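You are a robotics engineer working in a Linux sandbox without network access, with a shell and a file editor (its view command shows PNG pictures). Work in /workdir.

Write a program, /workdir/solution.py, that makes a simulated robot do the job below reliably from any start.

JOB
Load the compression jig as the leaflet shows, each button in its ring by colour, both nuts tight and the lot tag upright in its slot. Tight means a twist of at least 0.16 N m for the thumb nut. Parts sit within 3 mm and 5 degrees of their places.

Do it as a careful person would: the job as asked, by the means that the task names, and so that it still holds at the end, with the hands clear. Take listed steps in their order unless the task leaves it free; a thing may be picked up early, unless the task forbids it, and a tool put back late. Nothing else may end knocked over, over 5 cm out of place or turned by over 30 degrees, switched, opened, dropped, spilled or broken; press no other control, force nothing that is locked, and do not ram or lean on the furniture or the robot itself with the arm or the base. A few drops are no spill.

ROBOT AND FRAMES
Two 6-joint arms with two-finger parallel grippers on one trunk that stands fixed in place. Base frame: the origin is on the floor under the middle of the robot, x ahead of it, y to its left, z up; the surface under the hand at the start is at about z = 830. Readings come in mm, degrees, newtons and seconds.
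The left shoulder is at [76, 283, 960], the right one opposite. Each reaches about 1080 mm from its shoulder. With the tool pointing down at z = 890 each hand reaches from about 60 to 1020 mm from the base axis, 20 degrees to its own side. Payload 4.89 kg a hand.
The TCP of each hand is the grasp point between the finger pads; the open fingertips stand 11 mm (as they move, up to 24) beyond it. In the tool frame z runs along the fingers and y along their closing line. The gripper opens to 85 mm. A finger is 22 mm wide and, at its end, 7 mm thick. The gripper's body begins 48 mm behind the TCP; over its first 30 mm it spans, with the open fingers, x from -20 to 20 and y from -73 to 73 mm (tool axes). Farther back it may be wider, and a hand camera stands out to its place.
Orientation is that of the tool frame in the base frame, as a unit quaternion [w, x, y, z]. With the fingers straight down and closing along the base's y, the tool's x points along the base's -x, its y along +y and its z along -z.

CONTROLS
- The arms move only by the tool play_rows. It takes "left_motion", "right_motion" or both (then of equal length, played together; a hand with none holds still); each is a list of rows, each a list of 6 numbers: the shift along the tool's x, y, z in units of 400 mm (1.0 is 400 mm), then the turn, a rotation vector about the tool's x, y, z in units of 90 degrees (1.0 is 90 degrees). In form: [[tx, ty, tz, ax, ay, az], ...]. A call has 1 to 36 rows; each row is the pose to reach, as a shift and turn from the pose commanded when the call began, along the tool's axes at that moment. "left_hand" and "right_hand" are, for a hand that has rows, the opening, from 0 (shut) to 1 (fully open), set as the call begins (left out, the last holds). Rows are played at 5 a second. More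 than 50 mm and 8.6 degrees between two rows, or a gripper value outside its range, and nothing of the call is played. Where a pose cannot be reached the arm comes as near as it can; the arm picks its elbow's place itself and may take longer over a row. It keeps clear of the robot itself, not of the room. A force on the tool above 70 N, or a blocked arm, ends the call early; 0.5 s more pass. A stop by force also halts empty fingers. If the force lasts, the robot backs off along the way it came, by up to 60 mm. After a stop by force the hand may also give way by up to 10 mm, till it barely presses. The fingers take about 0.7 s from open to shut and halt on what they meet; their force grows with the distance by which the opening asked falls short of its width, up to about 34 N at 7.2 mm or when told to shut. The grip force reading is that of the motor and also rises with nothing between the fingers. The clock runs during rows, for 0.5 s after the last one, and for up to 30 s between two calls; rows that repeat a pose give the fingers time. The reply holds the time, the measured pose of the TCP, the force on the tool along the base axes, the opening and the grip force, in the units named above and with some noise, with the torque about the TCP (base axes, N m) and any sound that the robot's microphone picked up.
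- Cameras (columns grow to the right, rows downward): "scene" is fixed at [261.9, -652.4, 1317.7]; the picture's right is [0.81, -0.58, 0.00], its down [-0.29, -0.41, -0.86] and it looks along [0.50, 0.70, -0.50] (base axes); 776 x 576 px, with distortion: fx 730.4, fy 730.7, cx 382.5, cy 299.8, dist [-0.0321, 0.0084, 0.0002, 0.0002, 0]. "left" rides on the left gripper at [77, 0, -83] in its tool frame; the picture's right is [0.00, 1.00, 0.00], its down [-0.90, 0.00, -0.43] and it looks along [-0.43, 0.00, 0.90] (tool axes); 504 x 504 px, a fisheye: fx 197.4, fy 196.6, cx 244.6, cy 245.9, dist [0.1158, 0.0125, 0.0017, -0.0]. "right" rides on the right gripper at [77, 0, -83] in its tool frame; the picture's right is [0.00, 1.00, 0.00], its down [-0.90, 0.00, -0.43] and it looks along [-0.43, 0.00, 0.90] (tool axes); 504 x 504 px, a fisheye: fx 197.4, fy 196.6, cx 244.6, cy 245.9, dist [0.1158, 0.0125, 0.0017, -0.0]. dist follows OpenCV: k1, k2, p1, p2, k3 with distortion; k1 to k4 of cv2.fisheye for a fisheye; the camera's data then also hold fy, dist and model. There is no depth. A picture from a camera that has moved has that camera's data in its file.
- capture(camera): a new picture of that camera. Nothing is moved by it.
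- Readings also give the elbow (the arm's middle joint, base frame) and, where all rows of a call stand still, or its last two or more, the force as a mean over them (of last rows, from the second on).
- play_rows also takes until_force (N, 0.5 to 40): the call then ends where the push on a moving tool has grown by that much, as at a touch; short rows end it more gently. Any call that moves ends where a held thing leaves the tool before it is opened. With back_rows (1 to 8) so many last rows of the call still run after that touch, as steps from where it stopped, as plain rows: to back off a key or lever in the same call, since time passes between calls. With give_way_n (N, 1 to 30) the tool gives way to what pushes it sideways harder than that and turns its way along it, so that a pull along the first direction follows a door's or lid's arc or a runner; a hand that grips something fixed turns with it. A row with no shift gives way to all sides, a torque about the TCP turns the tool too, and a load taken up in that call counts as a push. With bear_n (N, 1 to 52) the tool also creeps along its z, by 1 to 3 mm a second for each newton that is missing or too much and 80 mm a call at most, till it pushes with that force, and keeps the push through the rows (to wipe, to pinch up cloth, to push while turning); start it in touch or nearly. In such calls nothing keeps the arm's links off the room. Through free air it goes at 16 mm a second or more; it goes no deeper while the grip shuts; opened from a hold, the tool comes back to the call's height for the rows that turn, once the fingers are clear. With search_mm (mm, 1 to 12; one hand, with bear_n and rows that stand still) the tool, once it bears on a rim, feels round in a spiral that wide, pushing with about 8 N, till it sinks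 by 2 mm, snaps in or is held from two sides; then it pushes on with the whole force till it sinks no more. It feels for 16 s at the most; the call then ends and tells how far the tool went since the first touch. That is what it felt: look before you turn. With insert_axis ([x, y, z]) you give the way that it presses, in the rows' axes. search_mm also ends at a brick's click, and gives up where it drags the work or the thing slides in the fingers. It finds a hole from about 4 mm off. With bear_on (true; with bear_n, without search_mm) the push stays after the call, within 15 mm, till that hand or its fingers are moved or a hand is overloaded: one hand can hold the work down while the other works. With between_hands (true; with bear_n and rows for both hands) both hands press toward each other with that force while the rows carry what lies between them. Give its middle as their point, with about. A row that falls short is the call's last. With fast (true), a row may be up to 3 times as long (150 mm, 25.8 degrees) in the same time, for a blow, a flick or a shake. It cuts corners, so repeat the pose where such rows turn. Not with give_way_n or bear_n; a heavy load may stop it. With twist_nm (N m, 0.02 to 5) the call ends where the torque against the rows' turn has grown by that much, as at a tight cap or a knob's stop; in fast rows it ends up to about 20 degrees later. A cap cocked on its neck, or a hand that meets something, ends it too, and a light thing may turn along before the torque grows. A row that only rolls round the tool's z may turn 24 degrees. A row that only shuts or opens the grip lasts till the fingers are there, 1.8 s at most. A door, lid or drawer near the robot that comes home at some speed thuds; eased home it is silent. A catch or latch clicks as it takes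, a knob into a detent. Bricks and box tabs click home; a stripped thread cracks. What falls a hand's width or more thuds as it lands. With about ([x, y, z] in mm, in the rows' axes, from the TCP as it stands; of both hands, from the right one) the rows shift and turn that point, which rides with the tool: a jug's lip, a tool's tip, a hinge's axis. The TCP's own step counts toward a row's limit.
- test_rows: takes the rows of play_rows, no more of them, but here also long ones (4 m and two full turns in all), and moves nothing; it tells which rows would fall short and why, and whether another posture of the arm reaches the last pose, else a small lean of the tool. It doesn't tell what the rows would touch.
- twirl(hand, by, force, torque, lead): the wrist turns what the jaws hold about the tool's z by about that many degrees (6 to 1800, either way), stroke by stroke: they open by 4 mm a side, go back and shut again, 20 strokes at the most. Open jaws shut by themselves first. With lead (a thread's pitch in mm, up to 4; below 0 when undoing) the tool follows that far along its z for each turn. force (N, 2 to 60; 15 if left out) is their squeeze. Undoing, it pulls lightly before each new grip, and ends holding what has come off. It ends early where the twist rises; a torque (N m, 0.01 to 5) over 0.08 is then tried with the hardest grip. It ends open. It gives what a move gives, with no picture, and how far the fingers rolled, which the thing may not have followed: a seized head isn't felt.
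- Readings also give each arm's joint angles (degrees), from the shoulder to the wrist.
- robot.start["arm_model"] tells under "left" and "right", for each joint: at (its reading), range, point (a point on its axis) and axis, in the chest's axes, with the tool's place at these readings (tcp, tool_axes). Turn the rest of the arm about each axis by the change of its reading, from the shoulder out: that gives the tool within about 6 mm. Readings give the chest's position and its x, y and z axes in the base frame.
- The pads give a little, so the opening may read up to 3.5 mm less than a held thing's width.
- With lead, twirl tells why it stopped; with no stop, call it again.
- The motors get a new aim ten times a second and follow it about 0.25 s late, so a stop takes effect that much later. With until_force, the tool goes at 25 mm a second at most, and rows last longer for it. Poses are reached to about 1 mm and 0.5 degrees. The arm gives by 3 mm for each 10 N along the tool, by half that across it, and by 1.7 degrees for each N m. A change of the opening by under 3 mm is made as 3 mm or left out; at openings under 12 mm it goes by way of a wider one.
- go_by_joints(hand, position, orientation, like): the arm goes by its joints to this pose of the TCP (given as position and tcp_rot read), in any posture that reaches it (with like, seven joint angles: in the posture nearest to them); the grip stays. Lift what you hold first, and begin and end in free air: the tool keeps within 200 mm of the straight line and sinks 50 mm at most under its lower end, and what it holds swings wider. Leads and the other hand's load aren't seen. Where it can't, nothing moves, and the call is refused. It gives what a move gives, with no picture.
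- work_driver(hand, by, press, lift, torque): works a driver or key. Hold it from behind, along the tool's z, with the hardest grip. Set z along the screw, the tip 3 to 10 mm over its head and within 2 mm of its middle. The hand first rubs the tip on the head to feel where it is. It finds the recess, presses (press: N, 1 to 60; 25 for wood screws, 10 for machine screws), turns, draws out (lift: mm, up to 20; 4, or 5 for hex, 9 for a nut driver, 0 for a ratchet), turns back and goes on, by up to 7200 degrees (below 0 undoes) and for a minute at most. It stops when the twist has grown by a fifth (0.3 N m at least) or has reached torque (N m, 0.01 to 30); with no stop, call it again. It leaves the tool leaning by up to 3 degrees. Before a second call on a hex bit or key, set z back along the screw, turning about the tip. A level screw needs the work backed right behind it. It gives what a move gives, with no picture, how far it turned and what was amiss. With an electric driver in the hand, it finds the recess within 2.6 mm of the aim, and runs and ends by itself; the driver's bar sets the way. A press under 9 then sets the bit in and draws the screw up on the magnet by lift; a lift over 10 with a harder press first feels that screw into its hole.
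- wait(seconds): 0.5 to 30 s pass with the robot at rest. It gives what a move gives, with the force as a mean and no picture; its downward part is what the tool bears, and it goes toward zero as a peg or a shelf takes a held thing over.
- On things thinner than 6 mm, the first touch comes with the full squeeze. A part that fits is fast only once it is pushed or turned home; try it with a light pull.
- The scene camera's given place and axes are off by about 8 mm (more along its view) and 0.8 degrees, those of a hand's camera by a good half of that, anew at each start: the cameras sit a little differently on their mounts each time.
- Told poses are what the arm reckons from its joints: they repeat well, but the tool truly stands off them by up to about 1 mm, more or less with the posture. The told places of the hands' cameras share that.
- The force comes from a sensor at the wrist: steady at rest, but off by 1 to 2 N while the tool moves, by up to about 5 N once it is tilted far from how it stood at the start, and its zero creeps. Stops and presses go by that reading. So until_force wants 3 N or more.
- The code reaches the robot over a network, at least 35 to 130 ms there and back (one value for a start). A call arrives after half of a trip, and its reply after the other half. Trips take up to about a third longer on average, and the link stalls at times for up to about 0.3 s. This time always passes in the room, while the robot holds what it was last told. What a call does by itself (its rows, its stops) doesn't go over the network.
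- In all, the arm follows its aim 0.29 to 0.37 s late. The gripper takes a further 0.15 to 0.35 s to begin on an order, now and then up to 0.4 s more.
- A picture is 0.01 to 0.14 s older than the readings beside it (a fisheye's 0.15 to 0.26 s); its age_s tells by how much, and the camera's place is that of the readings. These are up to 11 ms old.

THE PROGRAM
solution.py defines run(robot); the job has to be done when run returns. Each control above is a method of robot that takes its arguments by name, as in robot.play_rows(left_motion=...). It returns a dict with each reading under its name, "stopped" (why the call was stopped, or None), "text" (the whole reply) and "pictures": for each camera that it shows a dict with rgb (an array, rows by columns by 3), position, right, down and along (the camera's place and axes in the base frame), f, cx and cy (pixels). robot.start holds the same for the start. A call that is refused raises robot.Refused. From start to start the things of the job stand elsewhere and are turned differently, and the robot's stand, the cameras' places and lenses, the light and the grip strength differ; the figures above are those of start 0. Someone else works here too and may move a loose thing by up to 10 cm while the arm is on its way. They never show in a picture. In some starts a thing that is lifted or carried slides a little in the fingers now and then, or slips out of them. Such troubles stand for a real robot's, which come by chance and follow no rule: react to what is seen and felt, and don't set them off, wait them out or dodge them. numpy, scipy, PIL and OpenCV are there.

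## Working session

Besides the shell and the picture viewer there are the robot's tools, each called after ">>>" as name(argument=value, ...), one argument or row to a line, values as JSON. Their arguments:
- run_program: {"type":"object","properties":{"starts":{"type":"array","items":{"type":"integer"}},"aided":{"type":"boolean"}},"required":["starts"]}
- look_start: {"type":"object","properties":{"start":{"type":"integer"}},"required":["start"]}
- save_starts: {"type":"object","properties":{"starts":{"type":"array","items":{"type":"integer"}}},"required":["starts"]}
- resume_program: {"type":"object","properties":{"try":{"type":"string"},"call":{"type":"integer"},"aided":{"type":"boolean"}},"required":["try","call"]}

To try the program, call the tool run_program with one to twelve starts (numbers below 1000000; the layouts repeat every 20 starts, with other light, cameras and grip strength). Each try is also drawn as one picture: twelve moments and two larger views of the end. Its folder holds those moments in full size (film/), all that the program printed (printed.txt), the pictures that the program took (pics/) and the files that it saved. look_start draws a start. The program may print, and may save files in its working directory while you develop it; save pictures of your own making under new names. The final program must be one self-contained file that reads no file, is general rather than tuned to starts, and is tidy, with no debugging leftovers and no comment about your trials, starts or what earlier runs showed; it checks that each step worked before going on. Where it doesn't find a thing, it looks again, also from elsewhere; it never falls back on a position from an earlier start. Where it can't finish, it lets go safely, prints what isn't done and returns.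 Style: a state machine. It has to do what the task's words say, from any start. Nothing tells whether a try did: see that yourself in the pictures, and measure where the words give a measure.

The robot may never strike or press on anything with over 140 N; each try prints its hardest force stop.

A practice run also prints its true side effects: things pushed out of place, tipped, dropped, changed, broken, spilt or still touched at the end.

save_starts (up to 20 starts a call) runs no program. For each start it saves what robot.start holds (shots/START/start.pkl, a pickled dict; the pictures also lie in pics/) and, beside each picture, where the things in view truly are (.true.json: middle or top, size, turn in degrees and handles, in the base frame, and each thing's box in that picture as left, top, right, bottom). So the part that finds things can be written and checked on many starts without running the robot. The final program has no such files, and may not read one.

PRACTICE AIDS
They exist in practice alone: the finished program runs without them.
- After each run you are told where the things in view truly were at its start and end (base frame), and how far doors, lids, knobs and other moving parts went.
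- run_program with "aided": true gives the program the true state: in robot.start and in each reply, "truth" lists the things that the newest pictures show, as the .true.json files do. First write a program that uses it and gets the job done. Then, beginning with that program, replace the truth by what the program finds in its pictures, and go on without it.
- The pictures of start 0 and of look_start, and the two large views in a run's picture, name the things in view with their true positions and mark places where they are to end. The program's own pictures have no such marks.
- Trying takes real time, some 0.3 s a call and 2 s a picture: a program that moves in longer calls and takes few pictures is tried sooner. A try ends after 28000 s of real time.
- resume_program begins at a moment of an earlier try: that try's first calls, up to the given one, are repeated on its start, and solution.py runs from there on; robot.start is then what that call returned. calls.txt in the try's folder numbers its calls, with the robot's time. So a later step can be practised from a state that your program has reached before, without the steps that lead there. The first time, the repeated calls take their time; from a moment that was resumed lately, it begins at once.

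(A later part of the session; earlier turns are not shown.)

```bash
cd /workdir && cat dev/src/a_geometry.py dev/src/b_models.py dev/src/c_vision.py
```

```text
"""Load the compression jig as its leaflet shows.

The program is a state machine (see Job). It surveys the bench with the hand
cameras, calibrates them on the engraved rings, and then takes each step of the
leaflet through FIND, PICK, CARRY, FIT and CHECK. Lengths are in mm and angles
in degrees, in the robot's base frame unless said otherwise.
"""
import functools
import itertools
from collections import Counter
from dataclasses import dataclass, field
from enum import Enum, auto

import cv2
import numpy as np
from scipy.spatial.transform import Rotation

# Heights of the surfaces.
BENCH = 830.0
TRAY = BENCH + 8.0
BASE_TOP = BENCH + 18.0
SLOT_TOP = BENCH + 30.0
POST_TOP = BENCH + 71.0

# The jig, in its own frame: x along the rings, the slot at the (-x, -y) corner.
RING_PITCH = 36.0
RING_RADIUS = 15.85
POST_X = 66.0
SLOT_XY = (-62.0, -46.0)
THREAD_PITCH = 1.25
NUT_TRAVEL = 8.5  # from where a nut rests on its post down to the platen
NUT_TORQUE = 0.28  # N m; tight is 0.16 or more

FINGER_WIDTH = 22.0
YAW_LIMIT = 115.0
STEEP = 75.0  # a round part that tilts more than this stands on its edge

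UP = np.array([0.0, 0.0, 1.0])


# ---------------------------------------------------------------- geometry

def unit(v):
    return v / (np.linalg.norm(v, axis=-1, keepdims=True) + 1e-12)


def turn(vector):
    """Rotation matrix of a rotation vector in degrees."""
    return Rotation.from_rotvec(np.asarray(vector, float), degrees=True).as_matrix()


def wrap(angle, period=360.0):
    return (angle + period / 2) % period - period / 2


def heading(angle):
    return np.array([np.cos(np.radians(angle)), np.sin(np.radians(angle)), 0.0])


def gap(a, b):
    """Distance of two points as seen from above."""
    return float(np.hypot(a[0] - b[0], a[1] - b[1]))


class Pose:
    """A rigid frame: rotation R and origin p."""

    def __init__(self, p=(0, 0, 0), R=np.eye(3)):
        self.p = np.array(p, float)
        self.R = np.array(R, float)

    @staticmethod
    def level(x, y, z, yaw=0.0):
        return Pose((x, y, z), turn(UP * yaw))

    @staticmethod
    def downward(x, y, z, yaw=0.0):
        """The tool pointing down; at yaw 0 its camera is on the robot's side."""
        return Pose((x, y, z), turn(UP * yaw) @ np.diag([-1.0, 1.0, -1.0]))

    def __matmul__(self, other):
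        return Pose(self.R @ other.p + self.p, self.R @ other.R)

    def inverse(self):
        return Pose(-self.R.T @ self.p, self.R.T)

    def apply(self, points):
        return np.asarray(points, float) @ self.R.T + self.p

    def local(self, points):
        return (np.asarray(points, float) - self.p) @ self.R

    def shifted(self, by):
        return Pose(self.p + by, self.R)

    def at_height(self, z):
        return Pose((self.p[0], self.p[1], z), self.R)

    def nudged(self, twist):
        """Shifted by twist[:3] and turned about its own origin by twist[3:]."""
        return Pose(self.p + twist[:3], turn(twist[3:]) @ self.R)

    def twist_to(self, other):
        rotation = Rotation.from_matrix(other.R @ self.R.T)
        return np.r_[other.p - self.p, rotation.as_rotvec(degrees=True)]

    @property
    def yaw(self):
        return float(np.degrees(np.arctan2(-self.R[0, 1], self.R[1, 1])))

    @property
    def tilt(self):
        """The angle of the z axis from the vertical, up or down."""
        return float(np.degrees(np.arccos(min(1.0, abs(self.R[2, 2])))))


HALF_TURN = Pose.level(0, 0, 0, 180)


# ------------------------------------------------------------- part models

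class Outline:
    """Points on a part's edges, in a frame at the middle of its top.

    facing holds two directions for each point: it shows to a camera on either
    side, or to any if both are zero. Line points lie on a thin dark line, all
    others on a step of colour.
    """

    def __init__(self, points, tangents, line=False, weight=1.0, facing=0.0):
        self.points = np.asarray(points, float)
        self.tangents = np.broadcast_to(tangents, self.points.shape)
        self.facing = np.broadcast_to(facing, (len(self.points), 2, 3))
        self.line = np.broadcast_to(line, len(self.points))
        self.weight = np.broadcast_to(weight, len(self.points))

    def __add__(self, other):
        names = ("points", "tangents", "line", "weight", "facing")
        return Outline(*(np.concatenate([getattr(self, n), getattr(other, n)]) for n in names))


def circle(radius, count, x=0.0, z=0.0, side=False, end=0, **style):
    """A circle that shows from its side, from its upper (1) or lower (-1) end, or always."""
    angles = (np.arange(count) + 0.5) * 2 * np.pi / count
    outward = np.c_[np.cos(angles), np.sin(angles), np.zeros(count)]
    facing = np.stack(np.broadcast_arrays(outward * side, UP * end), 1)
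    return Outline(radius * outward + (x, 0, z), np.cross(UP, outward), facing=facing, **style)


def polyline(corners, spacing, **style):
    points, tangents = [], []
    corners = np.asarray(corners, float)
    for a, b in zip(corners[:-1], corners[1:]):
        count = max(1, round(np.linalg.norm(b - a) / spacing))
        points.append(a + (np.arange(count)[:, None] + 0.5) / count * (b - a))
        tangents.append(np.tile(unit(b - a), (count, 1)))
    return Outline(np.concatenate(points), np.concatenate(tangents), **style)


def rectangle(half_x, half_y, spacing, middle=(0, 0, 0), **style):
    signs = np.array([(-1, -1, 0), (1, -1, 0), (1, 1, 0), (-1, 1, 0), (-1, -1, 0)])
    return polyline(signs * (half_x, half_y, 0) + middle, spacing, **style)


@dataclass(frozen=True)
class Kind:
    """A kind of part. The fingers close on its width, down to a depth under its top.

    The rim is how far down from the top it has that width. A round part has a
    second outline for when it stands on its edge, with its y level.
    """
    name: str
    length: float
    width: float
    height: float
    rim: float
    depth: float = 0.0
    bore: float = 0.0
    outline: Outline = field(default=None, compare=False)
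    on_edge: Outline = field(default=None, compare=False)

    @property
    def round(self):
        return self.length == self.width

    def outline_in(self, pose):
        return self.on_edge if self.round and pose.tilt > STEEP else self.outline


def wheel(radius, top, bottom):
    """The two rims of a cylinder that lies on its side, and its flanks as seen from above."""
    flanks = [polyline([(0, y, top), (0, y, bottom)], 1.5) for y in (-radius, radius)]
    return (circle(radius, 40, z=top, side=True, end=1) + circle(radius, 40, z=bottom, side=True, end=-1)
            + flanks[0] + flanks[1])


def round_kind(name, diameter, height, rim, depth, bevel, bore=0.0, hub=0.0):
    outline = (circle(diameter / 2 - bevel, 40, side=True, end=1)
               + circle(diameter / 2 - 0.3, 40, z=0.3 - rim, side=True, end=-1, weight=0.4))
    if bore:
        outline += circle(bore / 2, 24, end=1) + circle(bore / 2, 24, z=-height, end=-1)
    if hub:
        outline += circle(hub / 2, 24, z=-height, end=-1, weight=0.4)
    return Kind(name, diameter, diameter, height, rim, depth, bore, outline,
                wheel(diameter / 2 - 0.2, -0.2, 0.2 - rim))


def tag_edges(side):
    """The tag's contour as seen from one side of it."""
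    top = polyline([(-17, -1.2 * side, 0), (17, -1.2 * side, 0)], 1.5, facing=(0, 5 * side, 0.5))
    ends = [polyline([(x, 0, -2), (x, 0, -26)], 2, facing=(0, side, 0)) for x in (-18.4, 18.4)]
    return top + ends[0] + ends[1]


RINGS = (circle(RING_RADIUS, 40, x=-RING_PITCH, line=True) + circle(RING_RADIUS, 40, line=True)
         + circle(RING_RADIUS, 40, x=RING_PITCH, line=True))
BASE_EDGE = rectangle(89.2, 54.3, 5, weight=0.25)
SLOT_EDGE = rectangle(18.8, 3.2, 3, (*SLOT_XY, SLOT_TOP - BASE_TOP), weight=0.25)
PLATEN_EDGE = (rectangle(79.5, 24.6, 5, weight=0.25)
               + circle(5.0, 16, x=-POST_X, weight=0.5) + circle(5.0, 16, x=POST_X, weight=0.5))

JIG = Kind("jig", 180, 110, 18, rim=18, outline=RINGS + BASE_EDGE)
LOADED_JIG = Kind("jig", 180, 110, 18, rim=18, outline=BASE_EDGE + SLOT_EDGE)
PLATEN = Kind("platen", 160, 50, 8, rim=8, depth=15, outline=RINGS + PLATEN_EDGE)
SPACER = round_kind("spacer", 20, 9.4, rim=9.4, depth=8, bevel=0.3, bore=9.3)
BUTTON = round_kind("button", 29, 12.5, rim=12.5, depth=11, bevel=0.25)
NUT = round_kind("thumb nut", 30, 16, rim=10.5, depth=11.5, bevel=0.8, bore=8.1, hub=14)
TAG = Kind("lot tag", 36, 2, 42, rim=15, depth=15, outline=tag_edges(1) + tag_edges(-1))
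FALLEN_TAG = Kind("lot tag", 42, 36, 2, rim=2, depth=2, outline=rectangle(21, 18, 2))  # x toward its top


def cocked(angle, slid=0.0):
    """The tag's turn in its own plane, about the bottom corner that this leaves lowest."""
    corner = Pose((np.copysign(TAG.length / 2, angle), 0, -TAG.height - slid))
    return corner @ Pose(R=turn((0, angle, 0))) @ corner.inverse()


@dataclass(eq=False)
class Step:
    """A step of the leaflet: a part, and its seat's place and floor on the jig."""
    kind: Kind
    x: float
    y: float
    floor: float
    colour: str = None

    @property
    def seat(self):
        return Pose.level(self.x, self.y, self.floor + self.kind.height - BASE_TOP)

    def __str__(self):
        name = f"{self.colour} {self.kind.name}" if self.colour else self.kind.name
        return f"{name} at {self.x:+.0f} mm, {self.floor - BASE_TOP:.0f} mm over the base"


def leaflet():
    """The steps in their order; the colours run from the slot's end."""
    steps, floor = [], BASE_TOP
    for colours in (("pink", "white", "blue"), ("red", "yellow", "green")):
        steps += [Step(SPACER, x, 0, floor) for x in (-POST_X, POST_X)]
        steps += [Step(BUTTON, RING_PITCH * (i - 1), 0, floor, colour) for i, colour in enumerate(colours)]
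        steps.append(Step(PLATEN, 0, 0, floor + BUTTON.height))
        floor += BUTTON.height + PLATEN.height
    steps += [Step(NUT, x, 0, floor) for x in (-POST_X, POST_X)]
    return steps + [Step(TAG, *SLOT_XY, BASE_TOP)]


# ---------------------------------------------------------------- pictures

def finger_reach(opening):
    """How far the fingertips stand beyond the TCP at this opening."""
    return float(np.interp(opening, (0, 8, 20, 27, 36, 45, 60, 85),
                           (23.6, 24.0, 23.9, 23.5, 22.7, 21.4, 18.4, 10.5)))


def told_camera(picture):
    axes = np.array([picture["right"], picture["down"], picture["along"]], float).T
    return Pose(picture["position"], Rotation.from_matrix(axes).as_matrix())


def sample(image, pixels, mode=cv2.INTER_LINEAR):
    """The image's values at pixels, an array of shape (rows, columns, 2)."""
    return cv2.remap(image, pixels.astype(np.float32), None, mode, borderMode=cv2.BORDER_REPLICATE)


def edge_field(image, softness):
    """Edge directions as doubled angles, of length near 1 on any clear edge."""
    smooth = cv2.GaussianBlur(image, (0, 0), 0.7)
    gx = cv2.Sobel(smooth, cv2.CV_32F, 1, 0) / 8
    gy = cv2.Sobel(smooth, cv2.CV_32F, 0, 1) / 8
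    doubled = np.dstack([(gx * gx - gy * gy).mean(2), 2 * (gx * gy).mean(2)])
    size = np.linalg.norm(doubled, axis=2, keepdims=True) + 1e-6
    return doubled / size * np.sqrt(size) / (np.sqrt(size) + softness)


class Eye:
    """A hand camera: where it is told to sit on the tool, and where it does."""

    def __init__(self, tool, picture):
        self.told_mount = tool.inverse() @ told_camera(picture)
        self.mount = self.told_mount
        self.calibrated = False


class View:
    """One picture of a hand camera."""

    def __init__(self, eye, picture, position, opening):
        self.eye = eye
        self.opening = opening
        self.tool = Pose(position, told_camera(picture).R @ eye.told_mount.R.T)
        self.image = np.asarray(picture["rgb"], np.float32)
        self.focal = np.array([picture["f"], picture["fy"]], float)
        self.centre = np.array([picture["cx"], picture["cy"]], float)
        self.lens = np.r_[np.asarray(picture["dist"], float)[::-1], 1.0]
        self.covers = []

    def edges(self):
        return edge_field(self.image, 4.0)

    def roughness(self):
        """Near 1 along edges, near 0 on plain surfaces and on their soft highlights."""
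        band = abs(cv2.GaussianBlur(self.image, (0, 0), 1.2) - cv2.GaussianBlur(self.image, (0, 0), 2.5)).max(2)
        return cv2.dilate(band ** 2 / (band ** 2 + 5.0 ** 2), np.ones((3, 3), np.uint8))

    @property
    def camera(self):
        return self.tool @ self.eye.mount

    def project(self, points):
        q = self.camera.local(points)
        radius = np.hypot(q[..., 0], q[..., 1]) + 1e-9
        angle = np.arctan2(radius, q[..., 2])
        scale = angle * np.polyval(self.lens, angle ** 2) / radius
        return q[..., :2] * scale[..., None] * self.focal + self.centre

    def cover(self, pose, kind):
        """Note a part whose top hides what lies under it."""
        self.covers.append((pose, kind.length / 2 + 3, kind.width / 2 + 3))

    def shows(self, points):
        """Which points are in the picture, clear of the gripper and the covers."""
        points = np.asarray(points, float)
        seen = unit(self.camera.local(points))[..., 2] > np.cos(np.radians(63))
        eye = self.eye.mount.p
        ray = self.tool.local(points) - eye
        run = np.maximum(-ray[..., 0], 1e-6)
        front = eye + ray * np.minimum((eye[0] - 13) / run, 1)[..., None]
        back = eye + ray * np.minimum((eye[0] + 12) / run, 1)[..., None]
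        free = (front[..., 0] > 13.01) | (front[..., 2] > finger_reach(self.opening) + 2)
        between = (np.maximum(abs(front[..., 1]), abs(back[..., 1])) < self.opening / 2 - 0.5)
        seen &= free | (between & (front[..., 2] > -22))
        for pose, half_x, half_y in self.covers:
            eye, q = pose.local(self.camera.p), pose.local(points)
            hit = eye + (q - eye) * (eye[2] / (eye[2] - q[..., 2]))[..., None]
            seen &= (q[..., 2] > -1) | (abs(hit[..., 0]) > half_x) | (abs(hit[..., 1]) > half_y)
        return seen

    def colours(self, points):
        return sample(self.image, self.project(points)[None])[0]

    def plan(self, grid):
        """The picture as seen from straight above, on a grid of level points."""
        return sample(self.image, self.project(grid), cv2.INTER_CUBIC)

    def draw(self, outline, pose):
        """The outline's visible points: their indices, pixels and normals."""
        points = pose.apply(outline.points)
        facing = ((outline.facing @ pose.R.T) * unit(self.camera.p - points)[:, None]).sum(2).max(1)
        index = np.flatnonzero(self.shows(points) & (facing >= 0.2 * outline.facing.any((1, 2))))
        pixels = self.project(points[index])
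        along = unit(self.project(points[index] + 0.1 * outline.tangents[index] @ pose.R.T) - pixels)
        return index, pixels, np.c_[along[:, 1], -along[:, 0]]

    def match(self, outline, pose, shifts):
        """How well the outline lies on edges, for each of these shifts of its pose.

        All directions of edge count alike, so that a straight line is no match for a thin oval.
        """
        index, pixels, normals = self.draw(outline, pose)
        if len(index) < 12:
            return np.zeros(len(shifts))
        moved = self.project(pose.p + shifts) - self.project(pose.p)
        field = sample(self.edges, moved[:, None] + pixels)
        doubled = np.c_[normals[:, 0] ** 2 - normals[:, 1] ** 2, 2 * normals[:, 0] * normals[:, 1]]
        weight = outline.weight[index]
        weight = weight / ((normals @ normals.T) ** 8 @ weight + 0.05 * weight.sum())
        return np.einsum("spk,pk->s", field, doubled * weight[:, None]) / weight.sum()

    def trace(self, outline, pose, reach):
        """Find the edge within reach pixels of each visible point of the outline."""
        index, pixels, normals = self.draw(outline, pose)
        if not len(index):
            return Marks(self, index, pixels, normals, np.zeros(0))
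        offsets = np.arange(-reach - 1.75, reach + 1.76, 0.25)
        across = pixels[:, None] + offsets[None, :, None] * normals[:, None]
        aside = 0.7 * np.c_[-normals[:, 1], normals[:, 0]][:, None]
        profile = sum(sample(self.image, across + k * aside, cv2.INTER_CUBIC) for k in (-1, 0, 1)) / 3
        grey = profile.mean(2)
        before, after = grey[:, :-12], grey[:, 12:]
        dip = (before + after) / 2 - grey[:, 6:-6] - 0.3 * abs(before - after)
        step = np.sqrt(((profile[:, 9:-3] - profile[:, 3:-9]) ** 2).mean(2))
        response = np.where(outline.line[index, None], dip, step)
        offsets = offsets[6:-6]
        peak = (response[:, 1:-1] >= response[:, :-2]) & (response[:, 1:-1] >= response[:, 2:])
        nearness = 1 / (1 + (offsets[1:-1] / reach) ** 2)
        best = (response[:, 1:-1] * peak * nearness).argmax(1)
        rows = np.arange(len(index))
        a, b, c = (response[rows, best + k] for k in range(3))
        offset = offsets[best + 1] + 0.25 * np.clip((a - c) / (2 * (a - 2 * b + c) - 1e-9), -1, 1)
        strength = np.where(peak[rows, best] & (b > 4), b / (abs(b) + 10), 0.0)
        return Marks(self, index, pixels + offset[:, None] * normals, normals, strength)


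@dataclass
class Marks:
    """Where one view shows the edges of an outline."""
    view: View
    index: np.ndarray
    pixels: np.ndarray
    normals: np.ndarray
    strength: np.ndarray

    def misses(self, points):
        return ((self.view.project(points) - self.pixels) * self.normals).sum(1)


LOOSE = 50.0
LEVEL_PLAY = np.array([LOOSE, LOOSE, 0.01, 0.01, 0.01, LOOSE])
EDGE_NOISE = 0.4


def align(views, outline, pose, play, reaches=(3, 2, 1.5, 1.5), prior=None, eye=None):
    """Move the pose until the outline lies on the edges in all views.

    play is how far each of its six freedoms may stray from the prior pose.
    With an eye, that camera's mount is adjusted along with it.
    """
    prior = prior or pose
    for reach in reaches:
        traced = [view.trace(outline, pose, reach) for view in views]
        for _ in range(3):
            stiffness = np.r_[1 / np.asarray(play, float) ** 2, np.full(6, 1e12)]
            strayed = np.r_[prior.twist_to(pose), np.zeros(6)]
            if eye:
                stiffness[6:] = 1 / np.array([8, 8, 8, 0.8, 0.8, 0.8]) ** 2
                strayed[6:] = eye.told_mount.twist_to(eye.mount)
            matrix, pull = np.diag(stiffness), -stiffness * strayed
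            for marks in traced:
                points = pose.apply(outline.points[marks.index])
                miss = marks.misses(points)
                slope = np.stack([marks.misses(points + 0.01 * e) - miss for e in np.eye(3)], 1) / 0.01
                spin = np.radians(np.cross(points - pose.p, slope))
                swing = np.radians(np.cross(points - marks.view.camera.p, slope))
                axes = marks.view.tool.R
                jacobian = np.hstack([slope, spin, -slope @ axes, -swing @ axes])
                weight = marks.strength * outline.weight[marks.index] / EDGE_NOISE ** 2
                weight = weight / (1 + (miss / (0.3 * reach)) ** 2)
                matrix += jacobian.T @ (jacobian * weight[:, None])
                pull -= jacobian.T @ (miss * weight)
            change = np.linalg.solve(matrix, pull)
            pose = pose.nudged(change[:6])
            if eye:
                eye.mount = eye.mount.nudged(change[6:])
    return pose


def support(views, outline, pose, within=0.8):
    """The share of the outline's visible points that lie on an edge."""
    found = visible = 0.0
    for view in views:
        marks = view.trace(outline, pose, 2)
        close = abs(marks.misses(pose.apply(outline.points[marks.index]))) < within
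        found += outline.weight[marks.index] @ (close & (marks.strength > 0))
        visible += outline.weight[marks.index].sum()
    return found / max(visible, 0.15 * outline.weight.sum() * len(views), 1e-9)


def level_grid(middle, half_x, half_y, z, spacing=1.0):
    """Points on a level plane; x grows along the columns, y along the rows."""
    x, y = np.meshgrid(middle[0] + np.arange(-half_x, half_x + 0.01, spacing),
                       middle[1] + np.arange(-half_y, half_y + 0.01, spacing))
    return np.dstack([x, y, np.full_like(x, z)])


def peaks(response, least, apart):
    """Rows and columns of the local maxima, the highest first."""
    top = cv2.dilate(response, np.ones((2 * apart + 1, 2 * apart + 1), np.uint8))
    places = np.argwhere((response >= top) & (response > least))
    return places[np.argsort(-response[places[:, 0], places[:, 1]])]


def annulus(radius, blur):
    """A ring-shaped kernel of sum 1, and the angle of each of its cells."""
    y, x = np.mgrid[-20:21, -20:21]
    ring = np.exp(-0.5 * ((np.hypot(x, y) - radius) / blur) ** 2)
    return (ring / ring.sum()).astype(np.float32), np.arctan2(y, x).astype(np.float32)
```

```bash
cd /workdir && cat dev/src/d_find.py dev/src/e_round.py
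```

```text
# ---------------------------------------------------------- finding things

@dataclass(eq=False)
class Sighting:
    """A part as it was seen, and how well its outline fitted. Only a button has a colour."""
    kind: Kind
    pose: Pose
    score: float
    colour: str = None

    @property
    def middle(self):
        """The middle of what the fingers close on."""
        return self.pose.apply((0, 0, -self.kind.rim / 2))

    @property
    def level(self):
        return self.pose.tilt < 10

    @property
    def on_edge(self):
        return self.pose.tilt > STEEP

    @property
    def upturned(self):
        return self.level and self.pose.R[2, 2] < 0

    def overlaps(self, point, margin=0.0):
        x, y, _ = self.pose.local((*point[:2], self.pose.p[2]))
        return abs(x) < self.kind.length / 2 + margin and abs(y) < self.kind.width / 2 + margin


def distinct(sightings, apart):
    """The best of the sightings at each place."""
    ranked = sorted(sightings, key=lambda sighting: -sighting.score)
    return [a for i, a in enumerate(ranked) if all(gap(a.middle, b.middle) > apart for b in ranked[:i])]


def ring_rows(view, near=None):
    """Level poses at the middle of each row of three engraved rings, the clearest first."""
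    kernel = annulus(RING_RADIUS, 0.9)[0] - annulus(RING_RADIUS - 4, 1.5)[0]
    rows = []
    for z in BASE_TOP + np.array([3, -8, 14, 25]):
        grid = level_grid(view.camera.p, 260, 300, z) if near is None else level_grid(near, 95, 95, z)
        grey = view.plan(grid).mean(2)
        dip = cv2.GaussianBlur(grey, (0, 0), 2.5) - cv2.GaussianBlur(grey, (0, 0), 0.8)
        dip = np.tanh(dip / 3) * view.shows(grid)
        response = cv2.filter2D(dip.astype(np.float32), -1, kernel)
        places = tuple(peaks(response, 0.22, 8)[:40].T)
        rings, clarity = grid[places], response[places]
        for m, middle in enumerate(rings):
            around = np.flatnonzero(abs(np.linalg.norm(rings - middle, axis=1) - RING_PITCH) < 3)
            for a, b in itertools.combinations(around, 2):
                if gap((rings[a] + rings[b]) / 2, middle) < 1.6:
                    along = rings[b] - rings[a]
                    pose = Pose.level(*rings[[a, b, m]].mean(0), np.degrees(np.arctan2(along[1], along[0])))
                    rows.append(Sighting(PLATEN, pose, clarity[[a, b, m]].min()))
    return [row.pose for row in distinct(rows, 25)]


def face_slot(views, pose):
    """The jig's pose, turned half round if that brings the slot onto the dark block."""
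    block = level_grid(SLOT_XY, 18, 4, 6, 2).reshape(-1, 3)
    options = (pose, pose @ HALF_TURN)
    shade = [np.median(np.vstack([view.colours(points)[view.shows(points)] for view in views]))
             for points in (option.apply(block) for option in options)]
    return options[int(np.argmin(shade))] if min(shade) < 0.8 * max(shade) else None


def ringed_parts(view):
    """The jig and the platens that a view shows."""
    found = []
    for row in ring_rows(view):
        pose = align([view], RINGS, row, (LOOSE, LOOSE, 10, 0.01, 0.01, LOOSE), (2, 1.5))
        options = []
        for kind, edge in ((JIG, BASE_EDGE), (PLATEN, PLATEN_EDGE)):
            fitted = align([view], kind.outline, pose, (LOOSE, LOOSE, 10, 0.5, 0.5, LOOSE), (2, 1.5))
            options.append((min(support([view], edge, fitted), support([view], RINGS, fitted)), kind, fitted))
        certainty, kind, pose = max(options, key=lambda option: option[0])
        if certainty > 0.5 and abs(pose.p[2] - BASE_TOP) < 30:
            found.append(Sighting(kind, pose, certainty))
    return found


def calibrate(views, kind, pose):
    """Fit a hand camera's mount to its views of a ringed part; gives the part's pose."""
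    eye = views[0].eye
    eye.mount = eye.told_mount
    matched = []
    for view in views:
        rows = [row for row in ring_rows(view, pose.p) if gap(row.p, pose.p) < 25]
        if rows:
            row = Pose.level(*rows[0].p, pose.yaw + wrap(rows[0].yaw - pose.yaw, 180))
            matched.append((view, align([view], RINGS, row, (LOOSE, LOOSE, 10, 0.01, 0.01, LOOSE))))
    if len(matched) < 3:
        return None

    # Each view alone puts the part elsewhere; a shift of the camera explains that.
    matrix = np.vstack([np.hstack([np.eye(3)[:, :2], -view.tool.R]) for view, _ in matched])
    target = np.concatenate([seen.p - UP * pose.p[2] for _, seen in matched])
    x, y, *shift = np.linalg.lstsq(matrix, target, rcond=None)[0]
    eye.mount = eye.mount.shifted(shift)
    pose = Pose.level(x, y, pose.p[2], np.median([seen.yaw - pose.yaw for _, seen in matched]) + pose.yaw)
    pose = align(views, RINGS, pose, LEVEL_PLAY, (3, 2), eye=eye)
    pose = align(views, kind.outline, pose, LEVEL_PLAY, (2, 1.5, 1.5), eye=eye)
    eye.calibrated = support(views, RINGS, pose, within=0.5) > 0.6
    return pose if eye.calibrated else None


def resting_height(kind, lean):
    """How high a leaning round part's middle lies over what its low edge rests on."""
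    return kind.width / 2 * np.sin(np.radians(lean)) + kind.rim / 2 * np.cos(np.radians(lean))


def resting_poses(kind, near, floors, tumbled=False):
    """Ways for a part to rest over a point: flat on a floor or leaning from the lowest.

    A round one that has tumbled may also stand on its edge, and a nut may lie upside down.
    """
    def about(z, R):
        return Pose(np.array([*near[:2], z]) + R[:, 2] * kind.rim / 2, R)

    if not kind.round:
        floors = [max(min(floors), TRAY)] if kind is TAG else floors
        return [Pose.level(*near[:2], floor + kind.height, yaw) for floor in floors for yaw in range(-90, 90, 6)]
    poses = [Pose.level(*near[:2], floor + kind.height) for floor in floors]
    poses += [about(min(floors) + resting_height(kind, lean), turn(heading(direction) * lean))
              for lean in (20, 32, 44) for direction in range(0, 360, 30)]
    if kind is NUT:
        poses += [about(floor + kind.rim / 2, turn((0, 180, 0))) for floor in floors]
    elif tumbled:
        poses += [about(floor + kind.width / 2, turn(UP * yaw) @ turn((0, 90, 0)))
                  for floor in floors for yaw in range(0, 180, 15)]
    return poses


def fit_score(view, kind, pose):
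    """How well the part's outline fits, from about 0 to 1."""
    outline = kind.outline_in(pose)
    directions = view.match(outline, pose, np.zeros((1, 3)))[0]
    return float(directions * (0.5 + 0.5 * support([view], outline, pose, within=0.5)))


def refine(views, kind, guess):
    """A guessed pose fitted to the views, keeping its way of resting.

    A leaning spacer is judged by the two best views of its face, which is a mirror when seen aslant.
    """
    def face_on(view):
        return unit(view.camera.p - guess.p) @ guess.R[:, 2]

    leaning = 1 < guess.tilt < STEEP
    if leaning and kind is SPACER:
        views = sorted(views, key=face_on)[-2:]
    swing = 8 if leaning or kind is FALLEN_TAG else 0.01
    play = (LOOSE, LOOSE, 0.2 + swing / 8, swing, swing, 0.01 if leaning else 10)
    pose = align(views, kind.outline_in(guess), guess, play, (2, 1.5, 1.5))
    scores = [fit_score(view, kind, pose) for view in views]
    score = (np.mean(scores) + min(scores)) / 2
    if leaning:
        score *= min(1, max(map(face_on, views)) / 0.6) ** 2 * (13 < pose.tilt < 60)
    return Sighting(kind, pose, score)


def best_guesses(views, kind, poses, shifts):
    """Each of the poses, shifted to where it fits best; the best of them first."""
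    guesses = []
    for pose in poses:
        scores = sum(view.match(kind.outline_in(pose), pose, shifts) for view in views)
        guesses.append((scores.max(), pose.shifted(shifts[scores.argmax()])))
    return [guess for _, guess in sorted(guesses, key=lambda guess: -guess[0])]


def locate(views, kind, poses, within):
    """The part in the pose that fits best, from among these poses shifted a little."""
    guesses = best_guesses(views, kind, poses, level_grid((0, 0), within, within, 0).reshape(-1, 3))
    fits = [refine(views, kind, guess) for low, high in ((0, 1), (1, STEEP), (STEEP, 91))
            for guess in [guess for guess in guesses if low <= guess.tilt < high][:3]]
    return max(fits, key=lambda fit: fit.score + 0.02 * (fit.pose.tilt < 1) + 0.07 * fit.on_edge)


def locate_seated(views, kind, seat):
    """A part in or near its seat; a nut may stand high, a platen may lean and the tag may be cocked."""
    shifts = level_grid((0, 0), 8, 8, 0).reshape(-1, 3)
    shifts = np.vstack([shifts + z * UP for z in ((0, 3, 6, 9) if kind is NUT else (0,))])
    poses = [seat @ cocked(angle) for angle in range(-30, 31, 5)] if kind is TAG else [seat]
    guess = best_guesses(views, kind, poses, shifts)[0]
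    swing = 0.01 if kind.round else 3
    play = (2, 2, 0.3 if kind in (SPACER, BUTTON) else 2, swing, swing, swing)
    pose = align(views, kind.outline, guess, play, (2, 1.5, 1.5))
    if kind is TAG:  # its edges show only the turn in its own plane well
        along, _, up = pose.R[:, 2] @ seat.R
        pose = Pose(pose.p, seat.R @ turn((0, np.degrees(np.arctan2(along, up)), 0)))
    return Sighting(kind, pose, np.mean([fit_score(view, kind, pose) for view in views]))


def tag_yaws(jig):
    """The tool's yaws for two views along the slot and one across it."""
    return wrap(jig.yaw, 180) - 25, wrap(jig.yaw, 180) + 25, wrap(jig.yaw + 90, 180)


def sits_right(part, seat):
    """Whether a part is down in its seat; the slot sets the tag's place along it, but lets it lean."""
    along, across, high = seat.local(part.pose.p)
    return np.hypot(0 if part.kind is TAG else along, across) < 2.2 and high < 3.5 and part.pose.tilt < 4


def hue_and_saturation(colours):
    hsv = cv2.cvtColor(np.array(colours, np.float32, ndmin=3), cv2.COLOR_RGB2HSV)
    return hsv[..., 0].squeeze(), hsv[..., 1].squeeze()


def face_colours(views, part):
    """The colour of a round part's top face in each view."""
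    points = part.pose.apply(circle((part.kind.width + part.kind.bore) / 4, 24).points)
    return [np.median(view.colours(points), axis=0) for view in views]


def most_saturated(colours):
    return max(map(hue_and_saturation, colours), key=lambda colour: colour[1])


def button_colour(views, button):
    """The name of a button's colour; glare pales its top, but not its side.

    Red and pink have less green than lies midway between their red and blue, however warm the light.
    """
    colours = [min(face_colours(views, button), key=np.max)]
    side = circle(BUTTON.width / 2, 72, z=-BUTTON.height / 2, side=True)
    points, outward = button.pose.apply(side.points), side.facing[:, 0] @ button.pose.R.T
    lit = np.vstack([view.colours(points)[(outward * unit(view.camera.p - points)).sum(1) > 0.2]
                     for view in views])
    if len(lit):
        colours.append(np.median(lit, axis=0))
    hue, saturation = most_saturated(colours)
    if any(red * blue > 1.13 * green ** 2 for red, green, blue in colours):
        return "red" if saturation > 0.45 else "pink"
    if saturation < (0.34 if hue < 85 else 0.22):
        return "white"
    return "yellow" if hue < 85 else "green" if hue < 178 else "blue"


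def hollow(views, part):
    """Whether a view shows a dark hole well inside the part's top face."""
    inside = part.pose.apply(level_grid((0, 0), 9, 9, 0).reshape(-1, 3))
    inside = inside[np.linalg.norm(inside - part.pose.p, axis=1) < part.kind.width / 2 - 6]
    face = part.pose.apply(circle(part.kind.width / 2 - 2.5, 24).points)
    return min(view.colours(inside).sum(1).min() / np.median(view.colours(face).sum(1))
               for view in views) < 0.55


def identify_round(views, near, rests, kinds=(SPACER, BUTTON), within=9):
    """The round part near a point, if there is one; a button with a hole is a nut.

    rests gives the poses in which a kind of part may rest over a point. Of a part on its edge
    only the size shows, and that it stands clear of other things.
    """
    found = max((locate(views, kind, rests(kind, near), within) for kind in kinds),
                key=lambda sighting: sighting.score)
    if found.on_edge:
        around = clutter(views, found.middle + circle(found.kind.width / 2 + 9, 36).points[None])
        return found if found.score > 0.2 and around.mean() < 0.33 else None
    if found.kind is BUTTON and hollow(views, found):
        found = locate(views, NUT, rests(NUT, near), within)
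    if found.kind is BUTTON:
        found.colour = button_colour(views, found)
        return found if found.score > 0.35 else None
    hue, saturation = most_saturated(face_colours(views, found))
    metal = saturation > 0.3 and 25 < hue < 70 if found.kind is NUT else saturation < 0.3
    least = 0.3 if found.kind is NUT or found.level else 0.19
    return found if metal and found.score > least and hollow(views, found) else None


def tag_coloured(colours, hue_limit=26):
    hue, saturation = hue_and_saturation(colours)
    return (hue > 9) & (hue < hue_limit) & (saturation > 0.38)


def tag_share(views, pose, points, hue_limit=26):
    """How much of the tag's colour shows at these points of its frame."""
    return float(np.mean([tag_coloured(view.colours(pose.apply(points)), hue_limit) for view in views]))


def identify_tag(views, near, rests, kind):
    """The tag near a point, standing or fallen: its outline fits, and its colour ends there."""
    tag = locate(views, kind, rests(kind, near), 15)
    plain = [(x, 0, z) for x in range(-15, 16, 3) for z in (-1, -3, -6)]
    if kind is FALLEN_TAG:
        tag.pose = max(tag.pose, tag.pose @ HALF_TURN, key=lambda pose: lettering(views, pose))
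        plain = level_grid((-12, 0), 6, 15, 0, 3).reshape(-1, 3)
    around = tag_share(views, tag.pose, circle(45, 36).points, hue_limit=50)
    return tag if tag.score > 0.3 and tag_share(views, tag.pose, plain) > 0.5 and around < 0.33 else None


def lettering(views, pose):
    """How much the white lettering pales the top half of a fallen tag in this pose."""
    points = pose.apply(level_grid((10, 0), 7, 14, 0).reshape(-1, 3))
    return np.mean([1 - hue_and_saturation(view.colours(points))[1] for view in views])


def likely_places(view, z):
    """Where a view suggests a part at about this height, as (strength, kind, point)."""
    grid = level_grid(view.camera.p, 270, 270, z)
    edges = edge_field(view.plan(grid), 3.0) * view.shows(grid)[..., None].astype(np.float32)
    places = []
    for kind in (SPACER, BUTTON):
        ring, angle = annulus(kind.width / 2, 1.2)
        response = (cv2.filter2D(edges[..., 0], -1, ring * np.cos(2 * angle))
                    + cv2.filter2D(edges[..., 1], -1, ring * np.sin(2 * angle)))
        places += [(response[r, c], kind, grid[r, c]) for r, c in peaks(response, 0.24, 10)]

    for kind, rise, size, least in ((TAG, 25, 3.5, 0.08), (FALLEN_TAG, -8, 6, 0.3)):
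        coarse = grid[::2, ::2] + rise * UP
        tinted = (tag_coloured(view.plan(coarse).clip(0, 255)) & view.shows(coarse)).astype(np.float32)
        response = cv2.GaussianBlur(tinted, (0, 0), size) - cv2.GaussianBlur(tinted, (0, 0), 3 * size)
        places += [(response[r, c], kind, coarse[r, c]) for r, c in peaks(response, least, 10)]
    return places


def loose_parts(views, rests):
    """The round parts and the tag that two or more of these views agree on."""
    places = [(*place, view) for view in views for place in likely_places(view, TRAY + 5)]
    found, tried = [], []
    for _, kind, point, view in sorted(places, key=lambda place: -place[0]):
        if any(k is kind and gap(point, p) < 9 for k, p in tried):
            continue
        if not any(k is kind and v is not view and gap(point, p) < 14 for _, k, p, v in places):
            continue
        tried.append((kind, point))
        showing = [v for v in views if v.shows(level_grid(point, 14, 14, point[2], 14)).all()]
        showing.sort(key=lambda v: gap(v.camera.p, point))
        showing = showing[:2] + [v for v in showing[2:3] if gap(v.camera.p, point) < 220]
        if len(showing) >= 2:
            found.append(identify_round(showing, point, rests, (kind,)) if kind.round
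                         else identify_tag(showing, point, rests, kind))
    return distinct(filter(None, found), 14)


def clutter(views, points):
    """How rough the bench looks at the points; 1 where no view shows it."""
    total = count = 0
    for view in views:
        seen = view.shows(points) & (np.linalg.norm((points - view.camera.p)[..., :2], axis=-1) < 280)
        total = total + seen * sample(view.roughness, view.project(points))
        count = count + seen
    return np.where(count > 0, total / np.maximum(count, 1), 1.0)
```

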